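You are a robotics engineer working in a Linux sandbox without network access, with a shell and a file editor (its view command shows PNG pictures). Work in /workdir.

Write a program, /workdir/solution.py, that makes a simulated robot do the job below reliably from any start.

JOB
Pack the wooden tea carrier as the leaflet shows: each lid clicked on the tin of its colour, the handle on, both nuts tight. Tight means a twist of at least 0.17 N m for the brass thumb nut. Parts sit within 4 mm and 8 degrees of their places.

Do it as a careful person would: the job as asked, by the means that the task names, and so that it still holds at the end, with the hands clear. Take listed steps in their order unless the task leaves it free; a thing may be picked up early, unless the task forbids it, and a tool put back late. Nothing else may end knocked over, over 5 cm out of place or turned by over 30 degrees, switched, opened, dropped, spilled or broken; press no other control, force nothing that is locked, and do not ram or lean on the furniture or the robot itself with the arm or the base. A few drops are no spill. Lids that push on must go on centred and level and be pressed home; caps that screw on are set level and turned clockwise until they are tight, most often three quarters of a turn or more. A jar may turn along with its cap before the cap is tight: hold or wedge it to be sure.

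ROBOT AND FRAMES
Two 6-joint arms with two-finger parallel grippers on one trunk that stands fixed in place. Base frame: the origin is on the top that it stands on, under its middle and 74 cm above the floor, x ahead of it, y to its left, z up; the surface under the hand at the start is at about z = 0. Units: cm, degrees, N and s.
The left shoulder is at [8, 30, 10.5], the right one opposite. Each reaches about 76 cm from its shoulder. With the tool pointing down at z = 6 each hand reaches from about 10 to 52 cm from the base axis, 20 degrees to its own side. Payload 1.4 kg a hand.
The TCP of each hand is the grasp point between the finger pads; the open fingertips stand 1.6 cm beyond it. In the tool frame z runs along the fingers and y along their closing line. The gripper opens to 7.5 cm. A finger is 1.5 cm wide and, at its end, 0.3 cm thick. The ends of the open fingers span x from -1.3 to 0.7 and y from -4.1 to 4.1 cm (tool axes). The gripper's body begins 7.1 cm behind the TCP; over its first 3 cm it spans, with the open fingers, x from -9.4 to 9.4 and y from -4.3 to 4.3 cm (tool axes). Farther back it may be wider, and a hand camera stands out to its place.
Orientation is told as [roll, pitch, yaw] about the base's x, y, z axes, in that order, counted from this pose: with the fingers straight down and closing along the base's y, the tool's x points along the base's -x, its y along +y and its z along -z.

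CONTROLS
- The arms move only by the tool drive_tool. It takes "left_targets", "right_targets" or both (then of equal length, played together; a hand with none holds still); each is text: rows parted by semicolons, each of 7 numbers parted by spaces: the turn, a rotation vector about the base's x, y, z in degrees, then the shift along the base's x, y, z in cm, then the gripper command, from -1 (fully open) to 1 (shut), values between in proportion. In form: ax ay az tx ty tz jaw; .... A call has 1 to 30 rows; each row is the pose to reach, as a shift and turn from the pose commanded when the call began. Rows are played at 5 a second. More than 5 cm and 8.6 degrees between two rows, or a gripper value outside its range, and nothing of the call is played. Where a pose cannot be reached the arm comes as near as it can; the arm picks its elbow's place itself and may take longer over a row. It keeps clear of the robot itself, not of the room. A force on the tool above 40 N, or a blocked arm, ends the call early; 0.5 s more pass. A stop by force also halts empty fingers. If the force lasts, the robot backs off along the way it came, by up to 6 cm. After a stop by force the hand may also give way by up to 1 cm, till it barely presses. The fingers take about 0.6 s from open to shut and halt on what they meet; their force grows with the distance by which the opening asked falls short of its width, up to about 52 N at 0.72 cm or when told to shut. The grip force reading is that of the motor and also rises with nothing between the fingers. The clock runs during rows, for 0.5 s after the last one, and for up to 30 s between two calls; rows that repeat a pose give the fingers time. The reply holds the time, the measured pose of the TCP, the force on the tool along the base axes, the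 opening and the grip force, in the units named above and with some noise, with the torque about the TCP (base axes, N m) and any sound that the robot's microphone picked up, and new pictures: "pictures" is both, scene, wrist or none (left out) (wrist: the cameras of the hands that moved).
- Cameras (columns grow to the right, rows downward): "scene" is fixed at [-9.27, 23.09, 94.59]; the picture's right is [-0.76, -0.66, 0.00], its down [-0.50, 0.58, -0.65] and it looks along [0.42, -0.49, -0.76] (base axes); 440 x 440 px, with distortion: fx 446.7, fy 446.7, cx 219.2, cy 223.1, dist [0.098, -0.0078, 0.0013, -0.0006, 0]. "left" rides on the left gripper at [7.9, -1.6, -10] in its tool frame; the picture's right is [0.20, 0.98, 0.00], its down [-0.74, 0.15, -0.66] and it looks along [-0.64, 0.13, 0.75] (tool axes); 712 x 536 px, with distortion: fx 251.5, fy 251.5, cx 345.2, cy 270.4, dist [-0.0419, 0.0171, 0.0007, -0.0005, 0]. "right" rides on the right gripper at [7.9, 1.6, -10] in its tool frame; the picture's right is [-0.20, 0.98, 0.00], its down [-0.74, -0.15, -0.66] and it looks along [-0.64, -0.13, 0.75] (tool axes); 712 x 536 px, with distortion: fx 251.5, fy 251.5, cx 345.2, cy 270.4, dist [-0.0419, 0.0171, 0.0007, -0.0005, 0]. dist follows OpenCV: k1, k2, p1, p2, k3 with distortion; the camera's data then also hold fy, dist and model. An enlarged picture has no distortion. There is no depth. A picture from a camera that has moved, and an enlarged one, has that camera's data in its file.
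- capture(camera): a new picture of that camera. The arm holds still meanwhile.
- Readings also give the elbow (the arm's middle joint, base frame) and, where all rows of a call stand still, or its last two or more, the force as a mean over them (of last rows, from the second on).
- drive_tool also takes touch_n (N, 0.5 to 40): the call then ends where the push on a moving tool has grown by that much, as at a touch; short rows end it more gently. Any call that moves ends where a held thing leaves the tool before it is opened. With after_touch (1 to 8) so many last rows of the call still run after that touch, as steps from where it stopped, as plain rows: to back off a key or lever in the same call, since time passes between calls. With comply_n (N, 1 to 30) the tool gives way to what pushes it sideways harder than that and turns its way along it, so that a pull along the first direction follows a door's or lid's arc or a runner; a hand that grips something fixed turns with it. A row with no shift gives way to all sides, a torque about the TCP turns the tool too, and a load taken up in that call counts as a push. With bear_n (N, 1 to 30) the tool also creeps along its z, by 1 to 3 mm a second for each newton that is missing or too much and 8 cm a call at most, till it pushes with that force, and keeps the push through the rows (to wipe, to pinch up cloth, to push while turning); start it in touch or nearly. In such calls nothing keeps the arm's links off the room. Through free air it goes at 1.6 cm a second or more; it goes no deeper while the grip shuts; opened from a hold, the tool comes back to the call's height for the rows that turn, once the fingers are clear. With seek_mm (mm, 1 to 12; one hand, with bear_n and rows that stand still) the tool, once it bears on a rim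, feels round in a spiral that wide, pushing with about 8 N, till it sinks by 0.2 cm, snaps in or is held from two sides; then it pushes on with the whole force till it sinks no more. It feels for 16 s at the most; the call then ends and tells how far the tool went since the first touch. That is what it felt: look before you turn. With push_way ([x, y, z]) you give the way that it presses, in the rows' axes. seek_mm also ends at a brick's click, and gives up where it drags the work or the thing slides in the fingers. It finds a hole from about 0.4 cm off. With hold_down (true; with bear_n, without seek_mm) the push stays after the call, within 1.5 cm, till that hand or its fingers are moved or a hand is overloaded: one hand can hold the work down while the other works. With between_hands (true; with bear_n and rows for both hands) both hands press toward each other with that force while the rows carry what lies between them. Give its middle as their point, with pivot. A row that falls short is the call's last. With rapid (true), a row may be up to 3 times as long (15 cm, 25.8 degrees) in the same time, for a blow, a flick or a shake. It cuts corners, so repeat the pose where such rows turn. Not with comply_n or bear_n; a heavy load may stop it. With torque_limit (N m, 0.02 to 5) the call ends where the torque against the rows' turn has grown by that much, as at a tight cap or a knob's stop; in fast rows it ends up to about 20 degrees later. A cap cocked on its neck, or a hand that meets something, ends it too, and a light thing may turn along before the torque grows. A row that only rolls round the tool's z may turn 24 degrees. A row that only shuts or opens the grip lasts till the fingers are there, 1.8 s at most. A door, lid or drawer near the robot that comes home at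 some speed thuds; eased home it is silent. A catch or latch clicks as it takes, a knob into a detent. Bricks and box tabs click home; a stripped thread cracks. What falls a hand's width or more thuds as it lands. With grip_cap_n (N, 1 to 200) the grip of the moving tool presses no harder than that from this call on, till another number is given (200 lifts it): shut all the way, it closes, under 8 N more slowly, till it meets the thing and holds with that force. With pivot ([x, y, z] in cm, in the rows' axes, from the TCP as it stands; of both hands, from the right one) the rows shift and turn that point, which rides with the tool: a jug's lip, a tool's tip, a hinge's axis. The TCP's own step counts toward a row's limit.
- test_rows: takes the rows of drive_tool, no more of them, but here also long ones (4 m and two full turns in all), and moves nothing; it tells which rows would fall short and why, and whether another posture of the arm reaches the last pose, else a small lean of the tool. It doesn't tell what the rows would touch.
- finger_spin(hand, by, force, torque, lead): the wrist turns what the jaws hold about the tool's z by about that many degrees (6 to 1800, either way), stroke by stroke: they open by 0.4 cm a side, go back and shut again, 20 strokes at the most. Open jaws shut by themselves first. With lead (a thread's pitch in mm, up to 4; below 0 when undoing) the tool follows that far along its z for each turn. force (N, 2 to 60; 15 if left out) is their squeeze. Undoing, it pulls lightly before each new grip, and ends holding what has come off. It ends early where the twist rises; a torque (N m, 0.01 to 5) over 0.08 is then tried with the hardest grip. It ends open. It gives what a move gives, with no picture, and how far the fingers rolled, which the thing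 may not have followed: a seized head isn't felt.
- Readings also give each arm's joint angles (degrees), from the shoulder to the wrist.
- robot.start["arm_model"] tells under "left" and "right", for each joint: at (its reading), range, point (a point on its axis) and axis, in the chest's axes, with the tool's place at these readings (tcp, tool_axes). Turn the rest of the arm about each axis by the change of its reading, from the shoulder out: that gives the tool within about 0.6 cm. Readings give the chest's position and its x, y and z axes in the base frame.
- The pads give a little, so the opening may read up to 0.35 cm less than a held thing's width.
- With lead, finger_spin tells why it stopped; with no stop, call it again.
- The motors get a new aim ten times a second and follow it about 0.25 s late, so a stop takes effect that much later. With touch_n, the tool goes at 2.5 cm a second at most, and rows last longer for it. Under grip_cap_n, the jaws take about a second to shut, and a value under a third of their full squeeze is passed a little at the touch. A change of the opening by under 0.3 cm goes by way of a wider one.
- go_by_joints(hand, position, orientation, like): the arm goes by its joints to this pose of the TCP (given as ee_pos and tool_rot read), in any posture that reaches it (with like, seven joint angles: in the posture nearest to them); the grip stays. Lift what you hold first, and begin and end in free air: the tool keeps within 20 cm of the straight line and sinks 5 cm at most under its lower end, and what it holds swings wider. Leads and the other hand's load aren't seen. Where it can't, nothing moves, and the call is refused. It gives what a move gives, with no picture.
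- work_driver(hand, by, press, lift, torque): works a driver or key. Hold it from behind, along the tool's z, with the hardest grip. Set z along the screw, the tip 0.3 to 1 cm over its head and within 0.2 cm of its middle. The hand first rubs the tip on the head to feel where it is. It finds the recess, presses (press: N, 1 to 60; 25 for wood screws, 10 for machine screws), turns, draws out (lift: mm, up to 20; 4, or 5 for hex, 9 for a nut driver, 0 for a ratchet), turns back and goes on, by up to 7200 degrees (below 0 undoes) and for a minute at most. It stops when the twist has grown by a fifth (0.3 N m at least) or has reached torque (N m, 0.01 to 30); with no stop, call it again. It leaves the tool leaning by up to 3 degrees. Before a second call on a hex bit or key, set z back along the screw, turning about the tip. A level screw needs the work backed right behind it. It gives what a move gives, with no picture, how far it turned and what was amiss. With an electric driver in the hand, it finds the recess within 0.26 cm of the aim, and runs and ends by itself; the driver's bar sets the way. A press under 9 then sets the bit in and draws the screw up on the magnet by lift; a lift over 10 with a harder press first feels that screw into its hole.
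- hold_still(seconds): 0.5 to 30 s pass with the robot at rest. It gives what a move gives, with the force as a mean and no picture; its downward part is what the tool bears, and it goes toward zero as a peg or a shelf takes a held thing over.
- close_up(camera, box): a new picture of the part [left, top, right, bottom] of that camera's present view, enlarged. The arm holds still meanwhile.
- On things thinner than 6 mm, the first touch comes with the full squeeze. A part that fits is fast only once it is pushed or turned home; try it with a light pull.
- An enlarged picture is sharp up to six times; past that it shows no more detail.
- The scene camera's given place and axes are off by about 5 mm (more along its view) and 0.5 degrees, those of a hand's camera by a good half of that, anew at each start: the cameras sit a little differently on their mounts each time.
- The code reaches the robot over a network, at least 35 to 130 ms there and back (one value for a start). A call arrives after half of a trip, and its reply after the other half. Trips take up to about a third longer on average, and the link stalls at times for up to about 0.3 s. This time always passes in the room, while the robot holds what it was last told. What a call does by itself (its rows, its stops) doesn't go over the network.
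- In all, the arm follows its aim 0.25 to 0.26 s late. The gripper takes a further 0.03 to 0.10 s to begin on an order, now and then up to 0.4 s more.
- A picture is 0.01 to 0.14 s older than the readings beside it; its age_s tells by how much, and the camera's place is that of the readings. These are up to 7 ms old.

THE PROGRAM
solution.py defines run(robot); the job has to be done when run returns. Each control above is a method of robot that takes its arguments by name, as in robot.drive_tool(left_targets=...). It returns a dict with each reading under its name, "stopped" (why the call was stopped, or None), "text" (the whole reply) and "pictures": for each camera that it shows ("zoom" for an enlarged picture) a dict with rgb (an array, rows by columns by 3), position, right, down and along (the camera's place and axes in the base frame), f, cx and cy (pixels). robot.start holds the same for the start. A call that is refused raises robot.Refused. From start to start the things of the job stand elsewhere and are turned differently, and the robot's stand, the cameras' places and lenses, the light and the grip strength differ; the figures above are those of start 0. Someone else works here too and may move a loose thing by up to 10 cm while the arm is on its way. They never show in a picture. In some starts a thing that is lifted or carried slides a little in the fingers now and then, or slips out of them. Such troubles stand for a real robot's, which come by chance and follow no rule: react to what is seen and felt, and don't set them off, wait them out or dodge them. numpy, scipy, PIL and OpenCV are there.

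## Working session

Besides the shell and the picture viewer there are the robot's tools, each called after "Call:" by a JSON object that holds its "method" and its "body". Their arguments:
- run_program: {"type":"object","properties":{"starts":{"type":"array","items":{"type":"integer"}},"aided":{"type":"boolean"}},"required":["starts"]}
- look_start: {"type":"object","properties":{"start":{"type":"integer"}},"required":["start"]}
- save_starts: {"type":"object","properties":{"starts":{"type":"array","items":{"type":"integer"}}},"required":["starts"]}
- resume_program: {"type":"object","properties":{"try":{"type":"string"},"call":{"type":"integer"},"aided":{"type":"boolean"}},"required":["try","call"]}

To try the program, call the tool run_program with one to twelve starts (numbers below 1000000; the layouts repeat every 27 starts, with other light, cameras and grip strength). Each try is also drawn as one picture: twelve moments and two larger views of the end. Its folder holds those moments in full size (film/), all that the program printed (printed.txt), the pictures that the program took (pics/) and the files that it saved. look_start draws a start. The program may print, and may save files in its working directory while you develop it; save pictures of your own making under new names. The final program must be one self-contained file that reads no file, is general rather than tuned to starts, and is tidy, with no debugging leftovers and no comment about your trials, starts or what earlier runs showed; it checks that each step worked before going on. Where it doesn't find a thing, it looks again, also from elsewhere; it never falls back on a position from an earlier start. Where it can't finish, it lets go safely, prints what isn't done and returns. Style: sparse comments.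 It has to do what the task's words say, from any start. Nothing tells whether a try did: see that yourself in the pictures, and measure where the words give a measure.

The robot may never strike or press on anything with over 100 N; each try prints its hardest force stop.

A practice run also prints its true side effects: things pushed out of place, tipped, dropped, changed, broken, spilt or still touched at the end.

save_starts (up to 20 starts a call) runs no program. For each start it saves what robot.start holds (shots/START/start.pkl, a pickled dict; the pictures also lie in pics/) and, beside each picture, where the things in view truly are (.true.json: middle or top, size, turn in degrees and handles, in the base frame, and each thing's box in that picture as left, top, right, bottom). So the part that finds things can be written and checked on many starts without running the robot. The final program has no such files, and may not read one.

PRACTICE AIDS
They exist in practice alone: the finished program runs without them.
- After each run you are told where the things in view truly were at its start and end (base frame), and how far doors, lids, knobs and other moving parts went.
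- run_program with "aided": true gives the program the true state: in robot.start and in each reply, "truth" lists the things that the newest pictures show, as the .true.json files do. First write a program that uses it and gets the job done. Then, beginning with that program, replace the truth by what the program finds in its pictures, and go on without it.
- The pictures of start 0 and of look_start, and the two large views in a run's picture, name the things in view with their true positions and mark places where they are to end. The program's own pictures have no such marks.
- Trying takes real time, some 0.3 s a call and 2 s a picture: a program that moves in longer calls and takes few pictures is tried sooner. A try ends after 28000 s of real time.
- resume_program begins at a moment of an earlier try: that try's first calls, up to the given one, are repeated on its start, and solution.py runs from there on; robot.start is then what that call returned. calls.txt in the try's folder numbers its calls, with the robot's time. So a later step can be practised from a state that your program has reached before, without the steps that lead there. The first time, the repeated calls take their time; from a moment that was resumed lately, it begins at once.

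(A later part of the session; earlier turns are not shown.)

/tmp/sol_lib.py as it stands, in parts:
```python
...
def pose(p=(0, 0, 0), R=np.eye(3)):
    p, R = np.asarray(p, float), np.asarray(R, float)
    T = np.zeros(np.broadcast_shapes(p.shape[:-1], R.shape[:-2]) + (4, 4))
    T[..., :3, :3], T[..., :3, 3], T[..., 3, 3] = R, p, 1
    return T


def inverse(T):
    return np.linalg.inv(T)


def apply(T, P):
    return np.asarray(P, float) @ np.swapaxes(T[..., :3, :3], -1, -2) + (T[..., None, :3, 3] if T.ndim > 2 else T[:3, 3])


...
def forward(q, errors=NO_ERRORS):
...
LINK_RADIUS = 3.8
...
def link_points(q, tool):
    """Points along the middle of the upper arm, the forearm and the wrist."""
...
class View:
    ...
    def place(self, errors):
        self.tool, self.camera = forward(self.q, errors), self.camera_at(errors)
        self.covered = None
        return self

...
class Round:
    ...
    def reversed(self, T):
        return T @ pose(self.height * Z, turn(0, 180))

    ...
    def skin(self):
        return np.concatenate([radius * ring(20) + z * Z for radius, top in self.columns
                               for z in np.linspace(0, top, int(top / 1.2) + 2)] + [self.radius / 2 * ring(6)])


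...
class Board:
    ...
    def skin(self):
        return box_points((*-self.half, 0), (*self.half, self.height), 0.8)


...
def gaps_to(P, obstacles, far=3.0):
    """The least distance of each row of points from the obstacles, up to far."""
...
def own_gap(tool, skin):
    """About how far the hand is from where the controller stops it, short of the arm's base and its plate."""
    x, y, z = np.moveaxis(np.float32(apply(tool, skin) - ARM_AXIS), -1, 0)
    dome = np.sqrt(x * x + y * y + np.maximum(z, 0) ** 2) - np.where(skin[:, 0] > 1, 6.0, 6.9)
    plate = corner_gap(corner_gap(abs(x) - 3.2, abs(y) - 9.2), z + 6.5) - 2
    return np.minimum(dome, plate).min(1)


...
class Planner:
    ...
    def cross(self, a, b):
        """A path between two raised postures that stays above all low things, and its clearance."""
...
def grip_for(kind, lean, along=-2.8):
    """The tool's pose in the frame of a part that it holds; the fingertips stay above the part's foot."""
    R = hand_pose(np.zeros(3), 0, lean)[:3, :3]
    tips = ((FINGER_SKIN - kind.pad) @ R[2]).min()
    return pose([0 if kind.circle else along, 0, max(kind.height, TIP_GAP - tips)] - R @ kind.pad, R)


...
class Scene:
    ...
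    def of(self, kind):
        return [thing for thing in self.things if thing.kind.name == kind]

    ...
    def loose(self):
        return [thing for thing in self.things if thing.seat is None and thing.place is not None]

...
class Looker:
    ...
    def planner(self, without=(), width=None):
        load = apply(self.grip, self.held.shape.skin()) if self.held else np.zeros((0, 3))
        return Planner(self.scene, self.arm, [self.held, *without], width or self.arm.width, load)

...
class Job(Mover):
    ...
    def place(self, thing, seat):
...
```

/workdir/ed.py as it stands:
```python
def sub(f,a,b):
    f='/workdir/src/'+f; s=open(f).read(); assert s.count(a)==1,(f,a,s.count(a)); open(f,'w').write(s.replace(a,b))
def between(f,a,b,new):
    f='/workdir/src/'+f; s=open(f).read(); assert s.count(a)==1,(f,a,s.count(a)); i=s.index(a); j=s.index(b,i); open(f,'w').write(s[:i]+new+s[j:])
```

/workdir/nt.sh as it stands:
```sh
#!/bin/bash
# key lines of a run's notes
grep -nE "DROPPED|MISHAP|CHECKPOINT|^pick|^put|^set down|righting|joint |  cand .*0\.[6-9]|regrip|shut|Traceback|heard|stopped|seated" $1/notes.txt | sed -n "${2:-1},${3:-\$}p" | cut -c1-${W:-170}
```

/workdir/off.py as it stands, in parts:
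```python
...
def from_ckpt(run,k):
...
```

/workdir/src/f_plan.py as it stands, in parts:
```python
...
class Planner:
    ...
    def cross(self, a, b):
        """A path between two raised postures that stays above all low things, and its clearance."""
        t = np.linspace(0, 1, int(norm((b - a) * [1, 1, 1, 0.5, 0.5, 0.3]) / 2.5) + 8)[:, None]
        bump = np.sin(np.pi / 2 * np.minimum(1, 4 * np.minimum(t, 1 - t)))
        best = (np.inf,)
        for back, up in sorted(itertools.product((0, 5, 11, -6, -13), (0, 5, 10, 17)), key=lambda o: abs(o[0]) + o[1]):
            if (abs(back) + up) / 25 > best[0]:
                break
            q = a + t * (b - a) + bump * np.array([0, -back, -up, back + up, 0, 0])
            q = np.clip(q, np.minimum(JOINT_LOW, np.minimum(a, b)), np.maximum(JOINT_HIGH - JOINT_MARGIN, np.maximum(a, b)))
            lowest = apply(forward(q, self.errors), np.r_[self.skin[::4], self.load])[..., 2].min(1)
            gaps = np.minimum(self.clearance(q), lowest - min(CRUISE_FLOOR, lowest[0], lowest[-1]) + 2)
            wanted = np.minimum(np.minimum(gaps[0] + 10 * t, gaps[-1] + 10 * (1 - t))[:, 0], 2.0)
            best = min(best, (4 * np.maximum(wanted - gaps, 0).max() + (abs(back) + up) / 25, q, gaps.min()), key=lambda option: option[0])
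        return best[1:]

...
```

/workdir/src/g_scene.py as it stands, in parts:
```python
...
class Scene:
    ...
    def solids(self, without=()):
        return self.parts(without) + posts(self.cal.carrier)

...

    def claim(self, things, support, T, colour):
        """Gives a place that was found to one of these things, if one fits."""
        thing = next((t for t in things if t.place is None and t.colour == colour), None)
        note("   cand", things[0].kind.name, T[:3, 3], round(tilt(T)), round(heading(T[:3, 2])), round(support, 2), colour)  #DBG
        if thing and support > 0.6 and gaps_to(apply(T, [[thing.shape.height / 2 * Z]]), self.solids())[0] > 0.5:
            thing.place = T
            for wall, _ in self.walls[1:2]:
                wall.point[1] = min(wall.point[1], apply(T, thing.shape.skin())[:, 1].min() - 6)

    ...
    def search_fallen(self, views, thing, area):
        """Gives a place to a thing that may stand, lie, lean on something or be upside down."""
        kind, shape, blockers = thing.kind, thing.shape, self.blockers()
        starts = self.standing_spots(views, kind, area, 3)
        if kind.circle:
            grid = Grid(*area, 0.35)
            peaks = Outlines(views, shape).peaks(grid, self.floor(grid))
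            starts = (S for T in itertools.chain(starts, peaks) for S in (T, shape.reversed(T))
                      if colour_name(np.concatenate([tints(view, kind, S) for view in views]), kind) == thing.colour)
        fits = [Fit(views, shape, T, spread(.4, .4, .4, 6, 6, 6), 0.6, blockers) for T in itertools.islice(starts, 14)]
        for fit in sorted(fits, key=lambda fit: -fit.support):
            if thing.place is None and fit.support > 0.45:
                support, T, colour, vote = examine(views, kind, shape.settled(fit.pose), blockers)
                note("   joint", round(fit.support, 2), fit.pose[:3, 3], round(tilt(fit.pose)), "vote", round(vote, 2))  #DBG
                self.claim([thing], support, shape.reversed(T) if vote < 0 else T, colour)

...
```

```bash
cd /workdir && ./nt.sh runs/025_start55 | cut -c1-150 | head -90
```

```text
13:   cand infuser [ 52.03 -55.35   0.  ] 0 0 0.95 black
18:   cand infuser [-10.73 -38.63   0.  ] 0 0 0.16 black
19:   cand glass [ 48.5  -27.07   0.  ] 0 0 0.94 yellow
20:   cand glass [ 48.78 -18.45   0.  ] 0 0 0.94 yellow
21:   cand glass [38.05 -4.43  0.  ] 0 0 0.93 yellow
22:   cand glass [ 39.03 -32.64   0.  ] 0 0 0.92 yellow
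23:   cand glass [ 52.47 -35.72   0.  ] 0 0 0.91 yellow
24:   cand glass [ 41.17 -22.48   0.  ] 0 0 0.86 yellow
29:   cand glass [ 53.9 -60.8   0. ] 0 0 0.31 None
94:   cand tin [ 45.11 -68.16   0.  ] 0 0 0.95 red
95:   cand tin [ 36.5  -70.35   0.  ] 0 0 0.93 green
96:   cand tin [ 43.4  -54.48   0.  ] 0 0 0.88 yellow
97:   cand tin [  4.97 -47.01   0.  ] 0 0 0.8 blue
100:   cand tin [ 10.49 -30.7    0.  ] 0 0 0.29 None
142:   cand lid [ 57.96 -62.83   0.  ] 0 0 0.94 blue
143:   cand lid [ 14.65 -67.58   0.  ] 0 0 0.91 green
144:   cand lid [ 37.38 -40.82   0.  ] 0 0 0.9 yellow
145:   cand lid [ 34.28 -52.37   0.  ] 0 0 0.9 red
146:   cand lid [40.83  9.17  0.  ] 0 0 0.43 green
179:   cand nut [49.85 -8.47  0.  ] 0 0 0.87 yellow
180:   cand nut [ 50.18 -44.5    0.  ] 0 0 0.87 yellow
188:CHECKPOINT 0 call 32 done 0
190:pick infuser [ 52.03 -55.35] cost 0.11 q [-29.  41.  68.  41.  91.   1.] [-28.  44.  37.  67.  91.   1.]
205:   shut 2.4 15.9 [ 0.03  0.05  0.06 -0.1  -0.33  0.06]
206:put infuser cost 0.48 q [ -6. -28. 141.  54.  62. -64.] [ -6. -27. 116.  78.  62. -64.]
207:   >> call 46 drive_tool t 97.8 [45.92, -44.11, 20.4] [3.8, -2.2, 4.3] | heard: thud
208:DROPPED infuser [ 45.37 -44.16  20.36]
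209:MISHAP dropped on purpose
210:CHECKPOINT 1 call 49 done 0
219:   joint 0.69 vote 0
220:   cand infuser [ 45.43 -46.97   1.26] 90 -160 0.79 black
221:   righting [0.   0.   0.27 0.91 1.92 9.   9.   9.   9.   9.   9.   9.   9.   9.   9.   9.   9.   9.   9.   9.   9.   9.   9.   9.   2.49 0.91 0.2
222:pick infuser [ 45.43 -46.97] cost 0.88 q [-35.  13. 119.  21.  65. -52.] [-34.   7.  92.  53.  65. -51.]
242:   shut 2.42 16.1 [ 0.01  0.08 -0.03  0.15  0.03  0.23]
243:set down 0 [0. 0. 0.] 200 0.38
244:put infuser cost 0.38 q [-94.  27. 113.  68.  43.  52.] [-93.  14. 102.  87.  43.  52.]
248:put infuser cost 0.39 q [-94.  26. 114.  68.  43.  52.] [-93.  13. 103.  87.  43.  53.]
251:pick infuser [ 19.62 -54.46] cost 0.0 q [-61.  13. 106.  60.  90.   0.] [-60.  12.  81.  86.  90.   1.]
262:   shut 2.39 15.6 [-0.03  0.03 -0.03 -0.1  -0.06 -0.1 ]
263:put infuser cost 0.31 q [ -0. -11. 129.  61.  90.  36.] [ -0. -12. 105.  86.  90.  36.]
267:put infuser cost 0.3 q [ -0. -10. 129.  61.  89.  36.] [ -0. -11. 105.  86.  89.  36.]
280:   seated #30 0.81 91 [ 0.04  0.01 -0.09  0.11 -0.35  0.  ]
281:CHECKPOINT 2 call 96 done 1
283:pick glass [ 39.03 -32.64] cost 0.17 q [-4. 24. 88. 68. 89. -4.] [-4. 22. 69. 86. 89. -4.]
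297:   shut 4.39 15.3 [-0.08 -0.04 -0.09 -0.11 -0.13  0.12]
298:put glass cost 0.51 q [  2. -20. 132.  68.  89.  -7.] [  2. -22. 112.  87.  89.  -7.]
299:   >> call 116 drive_tool t 234.3 [37.45, -32.16, 18.83] [2.3, -0.5, 0.7] | heard: thud
300:DROPPED glass [ 37.02 -32.32  18.93]
301:MISHAP dropped on purpose
302:CHECKPOINT 3 call 119 done 1
311:   joint 0.78 vote 0
312:   cand glass [ 39.94 -42.84   1.87] 86 -15 0.85 yellow
314:pick glass [ 41.17 -22.48] cost 0.49 q [ 15.  29.  81.  70.  89. -30.] [ 15.  26.  63.  86.  89. -30.]
327:   shut 4.36 15.8 [ 0.09  0.    0.02  0.24 -0.47  0.12]
328:put glass cost 0.45 q [  2. -20. 131.  68.  89.  -7.] [  2. -21. 111.  87.  89.  -7.]
332:put glass cost 0.49 q [  2. -20. 132.  68.  90.  -7.] [  2. -21. 111.  87.  90.  -7.]
349:   seated #41 0.85 103 [ 0.08  0.03 -0.05 -0.01  0.09  0.  ]
350:CHECKPOINT 4 call 162 done 2
352:pick glass [38.05 -4.43] cost 0.61 q [38. 44. 57. 79. 89.  1.] [38. 35. 48. 86. 89.  1.]
362:   shut 4.47 16.3 [ 0.07  0.07 -0.01 -0.12 -0.08  0.21]
363:put glass cost 0.85 q [ 26. -15. 128.  67.  89. -13.] [ 26. -15. 108.  87.  89. -13.]
364:   >> call 180 drive_tool t 340.0 [36.47, -7.26, 29.75] [-1.7, 0.2, -2.9] | heard: thud
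365:DROPPED glass [36.14 -7.58 29.58]
366:MISHAP dropped on purpose
367:CHECKPOINT 5 call 183 done 2
384:   joint 0.42 vote 0
402:   joint 0.46 vote 0
403:   cand glass [ 47.67 -26.84   1.87] 86 -9 0.71 None
404:   joint 0.44 vote 0
405:   cand glass [39.89 -4.23  1.87] 86 -142 0.63 yellow
407:pick glass [ 48.5  -27.07] cost 0.66 q [-1. 43. 58. 79. 89. 52.] [-1. 36. 48. 86. 89. 52.]
424:   shut 4.47 16.3 [ 0.1   0.03 -0.03  0.04 -0.13  0.01]
425:put glass cost 1.25 q [ 27. -16. 128.  67.  89. -19.] [ 27. -16. 109.  86.  89. -19.]
427:MISHAP the way isn't clear
428:set down 0 [0. 0. 0.] 200 0.0
429:put glass cost 0.0 q [-61.  12. 103.  64.  90.   0.] [-60.  12.  81.  86.  90.   0.]
433:put glass cost 0.0 q [-61.  12. 103.  64.  90.   0.] [-60.  12.  81.  86.  90.   0.]
435:   >> call 231 drive_tool t 517.4 [19.82, -54.68, 7.17] [-0.2, 0.8, 0.0] | stopped in row 6 (right hand): TOUCH
436:   >> call 232 drive_tool t 518.4 [19.77, -54.75, 7.18] [0.1, -1.7, -0.6] | stopped in row 2 (right hand): TOUCH
437:   >> call 233 drive_tool t 519.6 [19.84, -54.73, 7.13] [0.1, -0.8, 0.1] | stopped in row 3 (right hand): TOUCH
438:   >> call 234 drive_tool t 520.6 [19.79, -54.73, 7.13] [1.3, -2.1, 0.6] | stopped in row 2 (right hand): TOUCH
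439:CHECKPOINT 6 call 238 done 2
441:pick glass [ 48.78 -18.45] cost 0.78 q [10. 45. 55. 80. 89. 70.] [10. 37. 46. 87. 89. 70.]
451:   shut 4.5 16.1 [ 0.1  -0.04 -0.09 -0.04  0.24 -0.09]
452:put glass cost 1.3 q [ 28. -16. 129.  67.  89. -19.] [ 27. -15. 108.  87.  89. -19.]
456:put glass cost 1.68 q [ 28. -16. 129.  66.  89. -19.] [ 27. -16. 108.  87.  89. -19.]
469:   seated #65 0.81 94 [ 0.08  0.04 -0.05  0.33 -0.14 -0.  ]
470:CHECKPOINT 7 call 266 done 3
472:pick glass [ 52.47 -35.72] cost 1.0 q [  -2.   44.   56.   80.   89. -107.] [  -2.   36.   49.   85.   89. -107.]
484:   shut 4.44 15.8 [ 0.07 -0.06 -0.01  0.06  0.14  0.12]
```

```bash
cd /workdir && sed -n 405,430p runs/025_start55/notes.txt | cut -c1-200; cat src/a_kin.py | sed -n 1,223p
```

```text
   cand glass [39.89 -4.23  1.87] 86 -142 0.63 yellow
fetch glass picks [0.66 0.47 0.26 0.12 0.13 0.12 0.11 0.11 0.1  0.87 0.99] puts [1.01 1.43 4.3  4.86 3.78 4.41 4.69 6.1  6.98 2.81 4.2 ] 0 0.66
pick glass [ 48.5  -27.07] cost 0.66 q [-1. 43. 58. 79. 89. 52.] [-1. 36. 48. 86. 89. 52.]
   cross gap 3.0
   locate #56 glass 0.64 [0.15 0.08 0.   0.   0.   0.  ] vote 0
   locate #56 glass 0.66 [0.15 0.08 0.   0.   0.   0.  ] vote 0
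         end #56 -1 0.06
      near yellow lid 0.9
      near glass 0.95
      near glass 0.86
   locate #57 glass 0.84 [-0.   -0.02  0.    0.    0.    0.  ] vote 0
         end #57 -1 0.12
      near yellow lid 0.91
      near glass 0.87
      near glass 0.92
      settle [ 0.02 -0.05 -0.54] 0.1
      settle [-0.1   0.02  0.02] 0.1
      settle [0.01 0.01 0.13] 0.2
      settle [-0.05  0.02  0.06] 0.1
   shut 4.47 16.3 [ 0.1   0.03 -0.03  0.04 -0.13  0.01]
put glass cost 1.25 q [ 27. -16. 128.  67.  89. -19.] [ 27. -16. 109.  86.  89. -19.]
   cross gap 0.29
MISHAP the way isn't clear
set down 0 [0. 0. 0.] 200 0.0
put glass cost 0.0 q [-61.  12. 103.  64.  90.   0.] [-60.  12.  81.  86.  90.   0.]
   cross gap 2.0
"""Packs the tea carrier with the right arm, guided by its hand camera. Units: cm, degrees, N."""
import itertools

import cv2
import numpy as np
from scipy.spatial.transform import Rotation

# ---------------------------------------------------------------- geometry

X, Y, Z = np.eye(3)


def turn(axis, degrees):
    a = np.radians(np.asarray(degrees, float))
    i, j = (axis + 1) % 3, (axis + 2) % 3
    R = np.zeros(a.shape + (3, 3))
    R[..., axis, axis] = 1
    R[..., i, i] = R[..., j, j] = np.cos(a)
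    R[..., j, i], R[..., i, j] = np.sin(a), -np.sin(a)
    return R


def rot(vector):
    return Rotation.from_rotvec(vector, degrees=True).as_matrix()


def rotvec(R):
    return Rotation.from_matrix(R).as_rotvec(degrees=True)


def pose(p=(0, 0, 0), R=np.eye(3)):
    p, R = np.asarray(p, float), np.asarray(R, float)
    T = np.zeros(np.broadcast_shapes(p.shape[:-1], R.shape[:-2]) + (4, 4))
    T[..., :3, :3], T[..., :3, 3], T[..., 3, 3] = R, p, 1
    return T


def inverse(T):
    return np.linalg.inv(T)


def apply(T, P):
    return np.asarray(P, float) @ np.swapaxes(T[..., :3, :3], -1, -2) + (T[..., None, :3, 3] if T.ndim > 2 else T[:3, 3])


def shifted(T, d):
    return pose(T[..., :3, 3] + d, T[..., :3, :3])


def nudged(T, twist):
    return pose(T[:3, 3] + twist[:3], rot(twist[3:]) @ T[:3, :3])


def turned_about(T, point, R):
    return pose(point, R) @ pose(-point) @ T


def difference(A, B):
    return np.r_[A[:3, 3] - B[:3, 3], rotvec(A[:3, :3] @ B[:3, :3].T)]


def norm(v):
    return np.linalg.norm(v, axis=-1)


def unit(v):
    return v / (norm(v)[..., None] + 1e-12)


def heading(v):
    return np.degrees(np.arctan2(v[..., 1], v[..., 0]))


def wrap(a):
    return (a + 180) % 360 - 180


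def tilt(T):
    return np.degrees(np.arccos(np.clip(T[..., 2, 2], -1, 1)))


def aligning(a, b):
    """The shortest rotation from the direction a to the direction b."""
    axis = np.cross(a, b)
    return rot(unit(axis) * np.degrees(np.arctan2(norm(axis), a @ b)))


def ring(n):
    a = 2 * np.pi * (np.arange(n) + 0.5) / n
    return np.c_[np.cos(a), np.sin(a), np.zeros(n)]


# ---------------------------------------------------------------- the arm

DOWN = np.diag([-1.0, 1.0, -1.0])
ARM_AXIS = np.array([6.0, -30.0, 10.5])
SHOULDER, UPPER, FORE, WRIST, TOOL = 2.0, 26.4, np.array([24.5, 0, 6.0]), 7.4, np.array([4.4, 0, 16.63])
JOINT_LOW = np.array([-146.0, -86, 33, -86.5, 4, -116.5])
JOINT_HIGH = np.array([171.0, 116, 173, 87.3, 176, 116.5])
JOINT_MARGIN = 0.3

# The arm's errors: joint offsets, camera mount, tilt and height of the base, link lengths, sag.
OFFSET, MOUNT, BASE, LINKS, SAG = slice(0, 6), slice(6, 12), slice(12, 15), slice(15, 17), slice(17, 22)
ERROR_SPREAD = np.array([1e-3, 2, 2, 3, 3, 3, .3, .3, .3, .3, .3, .3, .8, .8, .8, .2, .2, .6, .6, .6, .3, .3])
NO_ERRORS = np.zeros(len(ERROR_SPREAD))
JOINT_PLAY = np.array([.12, .08, .1, .12, .12, .15])


def forward(q, errors=NO_ERRORS):
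    q = np.asarray(q, float)
    upper = np.sin(np.radians(q[..., 1]))
    fore = np.sin(np.radians(q[..., 1] + q[..., 2] - 14))
    lean = np.sin(np.radians(q[..., 1] + q[..., 2] + q[..., 3]))
    side = np.sin(np.radians(q[..., 4] - 90))
    s, zero = errors[SAG], 0 * upper
    q = q + errors[OFFSET] + np.stack([zero, s[0] * upper + s[1] * fore, s[2] * fore, s[3] * lean, s[4] * side, zero], -1)
    R = turn(0, errors[BASE][0]) @ turn(1, errors[BASE][1]) @ turn(2, q[..., 0])
    p = ARM_AXIS + errors[BASE][2] * Z + R @ (SHOULDER * X)
    R = R @ turn(1, q[..., 1])
    p = p + R @ ((UPPER + errors[LINKS][0]) * Z)
    R = R @ turn(1, q[..., 2] - 90)
    p = p + R @ (FORE + errors[LINKS][1] * X)
    R = R @ turn(1, q[..., 3] - 90)
    p = p - R @ (WRIST * Z)
    R = R @ turn(0, 90 - q[..., 4]) @ turn(2, -q[..., 5]) @ DOWN
    return pose(p + R @ TOOL, R)


def nominal_joints(T):
    R = T[..., :3, :3]
    w = T[..., :3, 3] - R @ TOOL - ARM_AXIS
    q1 = heading(w)
    L = turn(2, -q1) @ R
    side = np.degrees(np.arcsin(np.clip(L[..., 1, 2], -1, 1)))
    lean = np.degrees(np.arctan2(L[..., 0, 2], -L[..., 2, 2]))
    q6 = -heading((turn(0, -side) @ turn(1, lean) @ L @ DOWN)[..., 0])
    u = norm(w[..., :2]) - SHOULDER - WRIST * np.sin(np.radians(lean))
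    v = w[..., 2] + WRIST * np.cos(np.radians(lean))
    fore = norm(FORE)
    bend = np.arccos(np.clip((u * u + v * v - UPPER ** 2 - fore ** 2) / (2 * UPPER * fore), -1, 1))
    q2 = np.degrees(np.arctan2(u, v) - np.arctan2(fore * np.sin(bend), UPPER + fore * np.cos(bend)))
    q3 = np.degrees(bend + np.arctan2(FORE[2], FORE[0]))
    return np.stack([q1, q2, q3, 180 - lean - q2 - q3, 90 - side, q6], -1)


def joints_for(T, errors):
    """The joint readings at which the tool truly is at T."""
    q = nominal_joints(T)
    for _ in range(4):
        q = nominal_joints(T @ inverse(forward(q, errors)) @ forward(q))
    return q


def joint_room(q):
    return np.minimum(q - JOINT_LOW, JOINT_HIGH - q).min(-1)


def eased(T, errors):
    """The poses T, leaned outward as far as the wrist needs to reach them, and that lean."""
    lean = 0.0
    for _ in range(3):
        q = joints_for(T, errors)
        more = np.maximum(q[..., 3] - JOINT_HIGH[3] + 2 * JOINT_MARGIN, 0) / 1.25
        facing = turn(2, q[..., 0])
        T = pose(T[..., :3, 3], facing @ turn(1, -more) @ np.swapaxes(facing, -1, -2) @ T[..., :3, :3])
        lean = lean + more
    return T, lean


def hand_pose(p, yaw, lean=0.0):
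    return pose(p, turn(2, yaw) @ turn(1, -np.asarray(lean, float)) @ DOWN)


# ---------------------------------------------------------------- the hand

# Sections of a finger: z, least x, thickness beyond the closing face.
FINGER = np.array([[1.6, -0.45, 0.3], [0.8, -1.3, 0.45], [-1.2, -3.0, 0.9], [-3.2, -5.3, 1.95],
                   [-4.2, -6.9, 2.5], [-5.0, -9.4, 3.1], [-7.0, -9.4, 3.1]])
FINGER_FRONT = 0.7
FULL_OPENING = 7.5


def finger_corners(width, side):
    return np.array([[x, side * (width / 2 + y), z] for z, back, thick in FINGER
                     for x in (back, FINGER_FRONT) for y in (0, thick)])


def box_corners(low, high):
    return np.array(list(itertools.product(*zip(low, high))), float)


def box_points(low, high, spacing):
    """Points on the faces of a box."""
    axes = [np.linspace(a, b, int(np.ceil((b - a) / spacing)) + 1) for a, b in zip(low, high)]
    P = np.array(list(itertools.product(*axes)))
    return P[((P == low) | (P == high))[:, np.array(low) != high].any(1)]


FINGER_SKIN = np.concatenate([
    box_points((np.interp(-z, -FINGER[:, 0], FINGER[:, 1]), 0, z),
               (FINGER_FRONT, np.interp(-z, -FINGER[:, 0], FINGER[:, 2]), z), 0.75)
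    for z in np.arange(1.6, -7, -0.6)])
BODY_SKIN = np.concatenate([box_points((-9.4, -4.3, -9.4), (0.9, 4.3, -6.9), 1.3),
                            box_points((6.4, 0.1, -11.6), (9.4, 3.1, -8.6), 1.0),
                            box_points((0.9, 0, -11), (6.4, 2, -9.6), 1.5)])
LINK_RADIUS = 3.8


def hand_skin(width):
    finger = FINGER_SKIN + Y * width / 2
    return np.concatenate([finger, finger * [1, -1, 1], BODY_SKIN])


def link_points(q, tool):
    """Points along the middle of the upper arm, the forearm and the wrist."""
    out = turn(2, q[:, 0]) @ X
    a, b = np.radians(q[:, 1:2]), np.radians(q[:, 1:2] + q[:, 2:3] - 90)
    shoulder = ARM_AXIS + SHOULDER * out
    elbow = shoulder + UPPER * (np.sin(a) * out + np.cos(a) * Z)
    wrist = elbow + (FORE[0] * np.cos(b) + FORE[2] * np.sin(b)) * out + (FORE[2] * np.cos(b) - FORE[0] * np.sin(b)) * Z
    hub, neck = np.swapaxes(apply(tool, [-TOOL, (-TOOL[0], 0, -12)]), 0, 1)
    spans = ((shoulder, elbow, 10), (elbow, wrist, 10), (wrist, hub, 3), (hub, neck, 2))
    return np.stack([a + (b - a) * (i + 1) / n for a, b, n in spans for i in range(n)], 1)
```

```bash
cd /workdir && cat > t38.py <<'E'
from off import *
job=from_ckpt('runs/025_start55',6); sc=job.scene
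g=[t for t in sc.of('glass') if t.place is not None and abs(t.place[0,3]-19.8)<2][0]
print([ (t.name,t.place[:3,3].round(1)) for t in sc.loose()], sc.cal.state[-3:])
g.place=pose([48.6,-27,0])
job.held=g; job.grip=inverse(grip_for(g.kind,0)); job.arm.width=4.47
pl=job.planner()
a=np.array([-1,36,48,86,89,52.]); b=np.array([27,-16,109,86,89,-19.])
q,gap=pl.cross(a,b); print(gap)
tool=forward(q,pl.errors)
print('hand',gaps_to(apply(tool,pl.skin),pl.obstacles))
print('own',own_gap(tool,pl.skin[::2])+.3)
print('links',gaps_to(link_points(q,tool),pl.obstacles,LINK_RADIUS+3)-LINK_RADIUS)
print('load',gaps_to(apply(tool,pl.load),pl.obstacles))
print('low',apply(tool,np.r_[pl.skin[::4],pl.load])[...,2].min(1))
for sh,T in pl.obstacles:
    x=gaps_to(apply(tool,pl.skin),[(sh,T)]).min(); y=gaps_to(apply(tool,pl.load),[(sh,T)]).min()
    if min(x,y)<2: print(type(sh).__name__,T[:3,3],x,y)
E
python3 t38.py
```

```text
[('red tin', array([ 45.1, -68.2,   0. ])), ('green tin', array([ 36.5, -70.3,   0. ])), ('blue tin', array([  5., -47.,   0.])), ('yellow tin', array([ 43.4, -54.5,   0. ])), ('red lid', array([ 34.3, -52.4,   0. ])), ('green lid', array([ 14.6, -67.6,   0. ])), ('blue lid', array([ 58. , -62.8,   0. ])), ('yellow lid', array([ 37.4, -40.8,   0. ])), ('glass', array([ 19.6, -54.6,   0. ])), ('glass', array([ 48.8, -18.4,   0. ])), ('glass', array([39.9, -4.2,  1.9])), ('glass', array([ 39.9, -42.8,   1.9])), ('glass', array([ 52.5, -35.7,   0. ])), ('handle', array([ 33.4, -10.2,   0. ])), ('nut', array([49.9, -8.5,  0. ])), ('nut', array([ 50.2, -44.5,   0. ]))] [ 23.643 -30.627 263.706]
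0.5142776584625244
hand [3. 3. 3. 3. 3. 3. 3. 3. 3. 3. 3. 3. 3. 3. 3. 3. 3. 3. 3. 3. 3. 3. 3. 3. 3. 3. 3. 3. 3. 3. 3. 3. 3. 3. 3. 3. 3. 3. 3. 3. 3. 3. 3.]
own [32.274 31.886 31.807 31.715 31.602 31.461 31.03  30.513 29.965 29.385 28.771 28.127 27.484 26.849 26.221 25.602 24.992 24.392 23.802 23.223 22.655 22.099 21.555 21.023
 20.505 20.    19.509 19.031 18.568 18.12  17.686 17.267 16.844 16.363 15.819 15.216 14.585 13.935 12.811 11.582 10.31   9.007  8.086]
links [3. 3. 3. 3. 3. 3. 3. 3. 3. 3. 3. 3. 3. 3. 3. 3. 3. 3. 3. 3. 3. 3. 3. 3. 3. 3. 3. 3. 3. 3. 3. 3. 3. 3. 3. 3. 3. 3. 3. 3. 3. 3. 3.]
load [3.    3.    3.    3.    3.    3.    3.    3.    3.    3.    3.    3.    3.    3.    3.    3.    3.    3.    3.    3.    3.    3.    3.    3.    3.    3.    3.    3.
 3.    3.    3.    3.    3.    3.    3.    3.    3.    2.581 1.663 0.573 0.514 1.269 1.804]
low [ 9.054 11.004 12.904 14.71  16.38  17.874 19.158 20.206 20.997 21.519 21.765 21.762 21.718 21.665 21.603 21.531 21.45  21.36  21.26  21.151 21.033 20.899 20.753 20.597
 20.431 20.256 20.072 19.878 19.675 19.462 19.24  19.007 18.734 18.289 17.662 16.875 15.951 14.921 13.818 12.675 11.528 10.409  9.24 ]
Round [ 19.567 -30.178   0.72 ] 3.0 1.8040287008825027
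Round [ 24.662 -21.384   0.   ] 3.0 0.5142776584625244
```

```bash
cd /workdir && python3 - <<'E'
from ed import *
sub('f_plan.py','''        bump = np.sin(np.pi / 2 * np.minimum(1, 4 * np.minimum(t, 1 - t)))
        best = (np.inf,)
        for back, up in sorted(itertools.product((0, 5, 11, -6, -13), (0, 5, 10, 17)), key=lambda o: abs(o[0]) + o[1]):
            if (abs(back) + up) / 25 > best[0]:
                break
''','''        arches = itertools.product((0, 5, 11, -6, -13), (0, 5, 10, 17), (4, 11))
        best = (np.inf,)
        for effort, back, up, steep in sorted(((abs(b) + u + s - 4) / 25, b, u, s) for b, u, s in arches):
            if effort > best[0]:
                break
            bump = np.sin(np.pi / 2 * np.minimum(1, steep * np.minimum(t, 1 - t)))
''')
sub('f_plan.py',"(4 * np.maximum(wanted - gaps, 0).max() + (abs(back) + up) / 25, q, gaps.min())","(4 * np.maximum(wanted - gaps, 0).max() + effort, q, gaps.min())")
sub('g_scene.py','''            starts = (S for T in itertools.chain(starts, peaks) for S in (T, shape.reversed(T))
''','''            starts = (S for T in itertools.chain(starts, peaks) if self.vacant(shape, T) for S in (T, shape.reversed(T))
''')
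sub('g_scene.py','''        if thing and support > 0.6 and gaps_to(apply(T, [[thing.shape.height / 2 * Z]]), self.solids())[0] > 0.5:''',
'''        if thing and support > 0.6 and self.vacant(thing.shape, T):''')
sub('g_scene.py','''    def claim(self''','''    def vacant(self, shape, T):
        return gaps_to(apply(T, [[shape.height / 2 * Z]]), self.solids())[0] > 0.5

    def claim(self''')
E
python3 t38.py | head -3; time python3 fall.py
```

```text
[('red tin', array([ 45.1, -68.2,   0. ])), ('green tin', array([ 36.5, -70.3,   0. ])), ('blue tin', array([  5., -47.,   0.])), ('yellow tin', array([ 43.4, -54.5,   0. ])), ('red lid', array([ 34.3, -52.4,   0. ])), ('green lid', array([ 14.6, -67.6,   0. ])), ('blue lid', array([ 58. , -62.8,   0. ])), ('yellow lid', array([ 37.4, -40.8,   0. ])), ('glass', array([ 19.6, -54.6,   0. ])), ('glass', array([ 48.8, -18.4,   0. ])), ('glass', array([39.9, -4.2,  1.9])), ('glass', array([ 39.9, -42.8,   1.9])), ('glass', array([ 52.5, -35.7,   0. ])), ('handle', array([ 33.4, -10.2,   0. ])), ('nut', array([49.9, -8.5,  0. ])), ('nut', array([ 50.2, -44.5,   0. ]))] [ 23.643 -30.627 263.706]
1.1418172864479434
hand [3. 3. 3. 3. 3. 3. 3. 3. 3. 3. 3. 3. 3. 3. 3. 3. 3. 3. 3. 3. 3. 3. 3. 3. 3. 3. 3. 3. 3. 3. 3. 3. 3. 3. 3. 3. 3. 3. 3. 3. 3. 3. 3.]
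024_start2 1 glass 11s (array([ 26.1, -66.9,   2.1]), 86, -91) joint [np.float64(0.81)] [np.float64(0.87)]
024_start2 3 blue tin 9s (array([ 18.2, -55.6,   2.4]), 90, -81) joint [np.float64(0.78)] [np.float64(0.78)]
024_start2 4 green tin 9s (array([ 13.9, -78. ,   2.4]), 90, -77) joint [np.float64(0.74)] [np.float64(0.84)]
024_start2 5 infuser 11s (array([ 48. , -10.6,   1.3]), 90, 70) joint [np.float64(0.63)] [np.float64(0.73)]
024_start2 6 green lid 11s (array([ 10.8, -60.5,   0.6]), 180, -57) joint [np.float64(0.67)] [np.float64(0.75)]
024_start2 7 red lid 10s (array([ 45.7, -46.1,   0.6]), 0, 0) joint [np.float64(0.87)] [np.float64(0.91)]
024_start2 9 nut 10s (array([35.6, -6.5,  1.2]), 90, -137) joint [np.float64(0.68)] [np.float64(0.69)]
024_start2 10 nut 10s (array([ 34.8, -61.6,   0.7]), 0, -100) joint [np.float64(0.91)] [np.float64(0.97)]
024_start21 1 glass 13s (array([ 35.4, -52.2,   2.1]), 86, -61) joint [np.float64(0.81)] [np.float64(0.88)]
024_start21 3 blue tin 9s (array([ 29. , -48.9,   2.4]), 90, -20) joint [np.float64(0.82)] [np.float64(0.8)]
024_start21 4 red tin 9s (array([ 35.2, -77.2,   2.4]), 90, 97) joint [np.float64(0.83)] [np.float64(0.84)]
024_start21 5 infuser 12s (array([ 46.7, -18.4,   1.3]), 90, 25) joint [np.float64(0.81)] [np.float64(0.9)]
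024_start21 7 yellow lid 11s (array([ 37.9, -29.4,   0.6]), 180, 102) joint [np.float64(0.72)] [np.float64(0.74)]
024_start21 8 blue lid 9s (array([ 39.6, -29.2,   1.4]), 24, 6) joint [np.float64(0.82)] [np.float64(0.85)]
024_start21 9 nut 10s (array([ 34.3, -11. ,   0.7]), 0, -44) joint [np.float64(0.92)] [np.float64(0.92)]
024_start21 10 nut 9s (array([ 34.8, -16.3,   0.7]), 180, -13) joint [np.float64(0.92)] [np.float64(0.96)]
023_start58 8 red tin 7s (array([ 12.8, -70.6,   2.8]), 0, 0) joint [np.float64(0.89)] [np.float64(0.93)]
023_start58 12 yellow tin 10s (array([ 10.9, -61.1,   2.4]), 90, -143) joint [np.float64(0.76)] [np.float64(0.85)]
023_start66 10 red tin 10s None joint [np.float64(0.57), np.float64(0.45), np.float64(0.45)] [np.float64(0.57), np.float64(0.54), np.float64(0.52)]
025_start55 1 infuser 11s (array([ 41.8, -48.2,   1.3]), 90, -159) joint [np.float64(0.73)] [np.float64(0.76)]
025_start55 3 glass 11s (array([ 43.6, -43.8,   2.1]), 86, -15) joint [np.float64(0.78)] [np.float64(0.86)]
025_start55 5 glass 9s (array([35.7, -7.2,  2.8]), 76, -141) joint [np.float64(0.83)] [np.float64(0.87)]
real	3m47.808s
user	3m44.885s
sys	0m0.988s
```

```bash
cd /workdir && sed -i 's/^DROPS = .*/DROPS = {"tin": [0.3, 0.6, None, 0.5], "lid": [0.4, 0.6, 0.5, 0.7], "nut": [0.4, 0.5]}\nSKIP = ("infuser", "glass")/' exp8.py && cat >> exp8.py <<'E'
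_next = Job.next_step
Job.next_step = lambda self, kind: None if kind in SKIP else _next(self, kind)
E
python3 build.py exp8.py
```

```text
(no output)
```

Call:
{"method": "run_program", "body": {"starts": [2,21], "aided": true}}

```text
start 2: the program ran to its end; ended at 2173 s after 954 calls; force stops 0; side effects: none; picture: runs/026_start2/film.png
truly, at the start (base frame, cm): wooden tea carrier middle [29.0, -30.5, 6.5], turned -90.0 degrees; tea glass middle [47.3, -27.5, 3.8], turned -167.0 degrees; tea glass middle [58.3, -26.2, 3.8], turned -85.0 degrees; tea glass middle [46.7, -37.5, 3.8], turned -101.0 degrees; tea glass middle [42.9, -19.5, 3.8], turned 81.0 degrees; tea glass middle [54.5, -43.5, 3.8], turned 37.0 degrees; tea glass middle [55.4, -12.3, 3.8], turned 80.0 degrees; red tin middle [36.2, -70.0, 2.9], turned -135.0 degrees; blue tin middle [14.2, -47.4, 2.9], turned -105.0 degrees; green tin middle [24.7, -51.3, 2.9], turned 35.0 degrees; yellow tin middle [33.0, -51.8, 2.9], turned -9.0 degrees; tea infuser middle [56.5, -35.5, 3.9], turned 162.0 degrees; wooden handle bar middle [18.7, -11.0, 0.7], turned 179.0 degrees; red lid middle [42.4, -52.8, 0.6], turned -9.0 degrees; blue lid middle [49.8, -69.7, 0.6], turned -30.0 degrees; green lid middle [9.9, -59.6, 0.6], turned -125.0 degrees
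truly, at the end (base frame, cm): wooden tea carrier middle [29.2, -30.6, 6.5], turned -91.0 degrees; tea glass middle [47.3, -27.5, 3.8], turned -167.0 degrees; tea glass middle [58.3, -26.2, 3.8], turned -85.0 degrees; tea glass middle [46.7, -37.5, 3.8], turned -101.0 degrees; tea glass middle [42.9, -19.5, 3.8], turned 81.0 degrees; tea glass middle [54.5, -43.5, 3.8], turned 37.0 degrees; tea glass middle [55.4, -12.3, 3.8], turned 80.0 degrees; red tin middle [24.9, -36.7, 3.7], turned -60.0 degrees; blue tin middle [33.1, -36.8, 3.7], turned -62.0 degrees; green tin middle [24.9, -42.8, 3.7], turned -33.0 degrees; yellow tin middle [33.1, -42.9, 3.7], turned 30.0 degrees; tea infuser middle [56.5, -35.5, 3.9], turned 162.0 degrees; wooden handle bar middle [29.2, -30.5, 11.4], turned 89.0 degrees; red lid middle [24.9, -36.7, 6.4], turned 112.0 degrees; blue lid middle [33.1, -36.8, 6.4], turned 56.0 degrees; green lid middle [24.9, -42.8, 6.4], turned 142.0 degrees
dropped on purpose
dropped on purpose
dropped on purpose
dropped on purpose
dropped on purpose
the red lid isn't where it was
the red lid isn't where it was
dropped on purpose
dropped on purpose
dropped on purpose
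dropped on purpose
not done: glass, glass, glass, glass, glass, glass, infuser
calls 955 shots 211 cpu 678

start 21: the program ran to its end; ended at 704 s after 294 calls; force stops 0; side effects: none; picture: runs/026_start21/film.png
truly, at the start (base frame, cm): wooden tea carrier middle [22.1, -25.0, 6.5], turned -89.0 degrees; tea glass middle [53.3, -13.2, 3.8], turned 56.0 degrees; tea glass middle [44.1, -14.0, 3.8], turned -135.0 degrees; tea glass middle [32.4, -50.7, 3.8], turned -130.0 degrees; tea glass middle [54.4, -25.3, 3.8], turned -113.0 degrees; tea glass middle [45.2, -2.1, 3.8], turned 58.0 degrees; tea glass middle [54.9, -38.5, 3.8], turned 62.0 degrees; red tin middle [28.4, -62.6, 2.9], turned -76.0 degrees; blue tin middle [19.2, -50.8, 2.9], turned 13.0 degrees; green tin middle [39.1, -64.2, 2.9], turned 118.0 degrees; yellow tin middle [52.6, -54.6, 2.9], turned -43.0 degrees; tea infuser middle [35.2, -22.7, 3.9], turned 75.0 degrees; wooden handle bar middle [26.9, -3.9, 0.7], turned -2.0 degrees; red lid middle [46.4, -42.5, 0.6], turned 107.0 degrees; blue lid middle [35.7, -14.9, 0.6], turned 160.0 degrees; green lid middle [2.2, -51.7, 0.6], turned -23.0 degrees
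truly, at the end (base frame, cm): wooden tea carrier middle [23.4, -24.8, 6.5], turned -85.0 degrees; tea glass middle [53.3, -13.2, 3.8], turned 56.0 degrees; tea glass middle [44.1, -14.0, 3.8], turned -135.0 degrees; tea glass middle [32.6, -50.5, 3.8], turned -134.0 degrees; tea glass middle [54.4, -25.3, 3.8], turned -113.0 degrees; tea glass middle [45.2, -2.1, 3.8], turned 58.0 degrees; tea glass middle [54.9, -38.5, 3.8], turned 62.0 degrees; red tin middle [19.9, -31.2, 3.7], turned 17.0 degrees; blue tin middle [27.9, -30.5, 3.7], turned 87.0 degrees; green tin middle [29.9, -53.9, 2.9], turned 75.0 degrees; yellow tin middle [28.4, -36.8, 3.7], turned -20.0 degrees; tea infuser middle [35.2, -22.7, 3.9], turned 75.0 degrees; wooden handle bar middle [11.5, -57.6, 0.7], turned -79.0 degrees; red lid middle [46.4, -42.5, 0.6], turned 107.0 degrees; blue lid middle [35.7, -14.9, 0.6], turned 160.0 degrees; green lid middle [2.2, -51.7, 0.6], turned -23.0 degrees
dropped on purpose
dropped on purpose
the red tin isn't where it was
the green tin can't be reached
dropped on purpose
the green tin can't be reached
the green tin can't be reached
the green tin can't be reached
the green tin can't be reached
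too many tries have failed
not done: green tin, red lid, green lid, blue lid, yellow lid, glass, glass, glass, glass, glass, glass, infuser, handle, nut, nut
calls 295 shots 68 cpu 1123
```

```bash
cd /workdir; W=200 ./nt.sh runs/026_start21 | tail -n +22
```

```text
199:   shut 2.34 41.2 [-0.06 -0.01 -0.06 -0.22  0.16 -0.06]
200:set down 0 [0. 0. 0.] 64 0.16
201:put handle cost 0.16 q [-79.  10. 117.  52.  92.   1.] [-78.   6.  88.  85.  92.   1.]
205:put handle cost 0.47 q [-79.  10. 118.  51.  92.   0.] [-78.   6.  88.  85.  92.   1.]
207:   >> call 57 drive_tool t 131.2 [10.41, -55.36, 2.17] [-0.3, 1.0, 1.4] | stopped in row 7 (right hand): TOUCH
208:   >> call 58 drive_tool t 132.4 [10.42, -55.33, 2.19] [-0.7, 2.5, 0.5] | stopped in row 3 (right hand): TOUCH
209:   >> call 59 drive_tool t 133.7 [10.45, -55.32, 2.16] [0.3, 0.7, 2.6] | stopped in row 3 (right hand): TOUCH
210:CHECKPOINT 0 call 62 done 0
212:pick red tin [ 28.24 -62.58] cost 0.04 q [-56.  23.  94.  48.  82. -33.] [-56.  23.  66.  75.  82. -32.]
226:   shut 4.55 35.9 [ 0.09 -0.07  0.03  0.04 -0.13  0.22]
227:put red tin cost 0.41 q [ -3. -38. 144.  59. 102.  35.] [ -3. -34. 117.  82. 102.  35.]
228:   >> call 88 drive_tool t 167.1 [29.09, -56.4, 21.56] [0.9, -2.7, 1.8] | heard: thud
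229:DROPPED red tin [ 28.9  -55.92  21.19]
230:MISHAP dropped on purpose
231:CHECKPOINT 1 call 91 done 0
255:   joint 0.81 [ 28.58 -61.1    0.11] 1 vote 1.02
256:   cand tin [ 28.61 -61.19   0.  ] 0 0 0.88 red
258:pick green tin [ 38.86 -64.14] cost 1.06 q [-41.  51.  49.  80.  92. -86.] [-40.  33.  52.  85.  92. -85.]
274:   shut 4.59 36.4 [ 0.04  0.02 -0.07  0.24  0.19  0.08]
275:put green tin cost 1.57 q [-37. -16. 134.  62.  91.  40.] [-37. -18. 109.  87.  91.  40.]
276:DROPPED green tin [ 28.74 -52.34  18.52]
277:MISHAP dropped on purpose
278:CHECKPOINT 2 call 115 done 0
297:   joint 0.8 [ 29.68 -53.84   0.07] 0 vote 1.57
298:   cand tin [ 29.68 -53.83   0.  ] 0 0 0.86 green
300:pick red tin [ 28.61 -61.19] cost 0.06 q [-53.  20.  98.  44.  96.  13.] [-53.  20.  71.  71.  96.  13.]
307:MISHAP the red tin isn't where it was
308:CHECKPOINT 3 call 141 done 0
327:   joint 0.9 [ 26.9  -67.24   0.12] 0 vote 1.64
328:   cand tin [ 26.88 -67.41   0.  ] 0 0 0.93 red
330:pick blue tin [ 18.85 -50.74] cost 0.01 q [-60.   6. 116.  58.  92.  15.] [-60.   4.  90.  85.  92.  15.]
340:   shut 4.58 36.6 [-0.01 -0.03 -0.03 -0.08 -0.17 -0.03]
341:put blue tin cost 0.34 q [ -1.  -0. 121.  59.  91.   1.] [-2. -2. 96. 85. 91.  1.]
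345:put blue tin cost 0.38 q [ -2.  -0. 121.  59.  90.   0.] [-2. -2. 97. 85. 90.  0.]
361:   seated #41 0.62 114 [-0.    0.1  -0.28  0.15 -0.22 -0.  ]
362:CHECKPOINT 4 call 168 done 1
364:MISHAP the green tin can't be reached
365:CHECKPOINT 5 call 172 done 1
367:pick red tin [ 26.88 -67.41] cost 0.76 q [-56.  42.  64.  73.  92. -61.] [-55.  29.  58.  87.  92. -60.]
380:   shut 4.62 36.9 [ 0.11  0.04 -0.01  0.04  0.01 -0.09]
381:put red tin cost 1.62 q [ 13. -29. 141.  68.  91. -74.] [ 13. -36. 119.  87.  91. -75.]
385:put red tin cost 1.28 q [ 13. -31. 142.  68.  91. -82.] [ 13. -38. 120.  87.  91. -82.]
399:   seated #47 0.78 168 [ 0.1   0.15 -0.64  0.26  0.32 -0.  ]
402:   seated #48 0.73 112 [ 0.03  0.03 -0.05  0.79  1.26 -0.  ]
403:CHECKPOINT 6 call 215 done 2
405:pick yellow tin [ 52.52 -54.4 ] cost 0.92 q [-37.  56.  44.  75.  76. 107.] [-37.  43.  40.  87.  76. 106.]
418:   shut 4.59 36.3 [ 0.01 -0.08  0.13  0.17 -0.05 -0.31]
419:put yellow tin cost 0.92 q [-29.  13. 110.  70.  83.  33.] [-29.   2.  95.  86.  83.  33.]
420:   >> call 226 drive_tool t 435.6 [43.68, -46.51, 17.66] [-1.9, 0.6, -1.0] | heard: thud
421:DROPPED yellow tin [ 43.45 -46.07  17.74]
422:MISHAP dropped on purpose
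423:CHECKPOINT 7 call 229 done 2
443:   joint 0.82 [ 49.24 -53.18   2.12] 90 vote 0.79
444:   cand tin [ 49.06 -53.19   2.35] 90 -54 0.87 yellow
446:MISHAP the green tin can't be reached
447:CHECKPOINT 8 call 237 done 2
448:   righting [0.   0.   0.27 0.27 0.91 0.91 1.92 2.35 5.22 7.93 9.   9.   9.   9.   9.   9.   9.   9.   9.   7.94 5.9  3.69 1.92 1.86 0.91 0.76 0.27 0.27 0.   0.  ] [ inf  inf  inf  inf  inf  inf  
449:pick yellow tin [ 49.06 -53.19] cost 0.44 q [-32.  56.  45.  59.  92.  23.] [-32.  43.  36.  77.  91.  23.]
459:   shut 4.55 36.2 [ 0.1  -0.06 -0.01  0.14  0.16  0.15]
460:set down 32 [-1.49  0.    3.63] 200 1.67
461:put yellow tin cost 1.56 q [-38. -27. 167. -29. 141.  17.] [-38. -40. 150.   0. 141.  17.]
465:put yellow tin cost 4.28 q [-38. -26. 169. -34. 141.  16.] [-37. -40. 152.  -3. 142.  16.]
468:   >> call 252 drive_tool t 532.3 [19.5, -55.73, 8.34] [1.1, -2.8, -0.4] | stopped in row 7 (right hand): TOUCH
469:   >> call 253 drive_tool t 533.3 [19.49, -55.77, 8.33] [0.0, 0.1, 0.2] | stopped in row 2 (right hand): TOUCH
502:   joint 0.83 [ 19.5  -51.87   0.04] 0 vote 2.17
503:   cand tin [ 19.53 -51.89   0.  ] 0 0 0.9 yellow
505:pick yellow tin [ 19.53 -51.89] cost 0.02 q [-62.   8. 113.  58.  92.  24.] [-62.   6.  88.  85.  92.  24.]
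516:   shut 4.53 36.4 [ 0.09 -0.07 -0.03  0.12  0.04  0.3 ]
517:put yellow tin cost 0.36 q [-20.   3. 117.  59.  91.  19.] [-20.   1.  93.  85.  91.  19.]
521:put yellow tin cost 0.37 q [-20.   3. 117.  59.  91.  19.] [-20.   1.  93.  85.  91.  19.]
535:   seated #66 0.73 125 [-0.17 -0.12 -0.04 -0.97  1.54 -0.  ]
536:CHECKPOINT 9 call 285 done 3
538:MISHAP the green tin can't be reached
539:CHECKPOINT 10 call 287 done 3
541:MISHAP the green tin can't be reached
542:CHECKPOINT 11 call 289 done 3
544:MISHAP the green tin can't be reached
```

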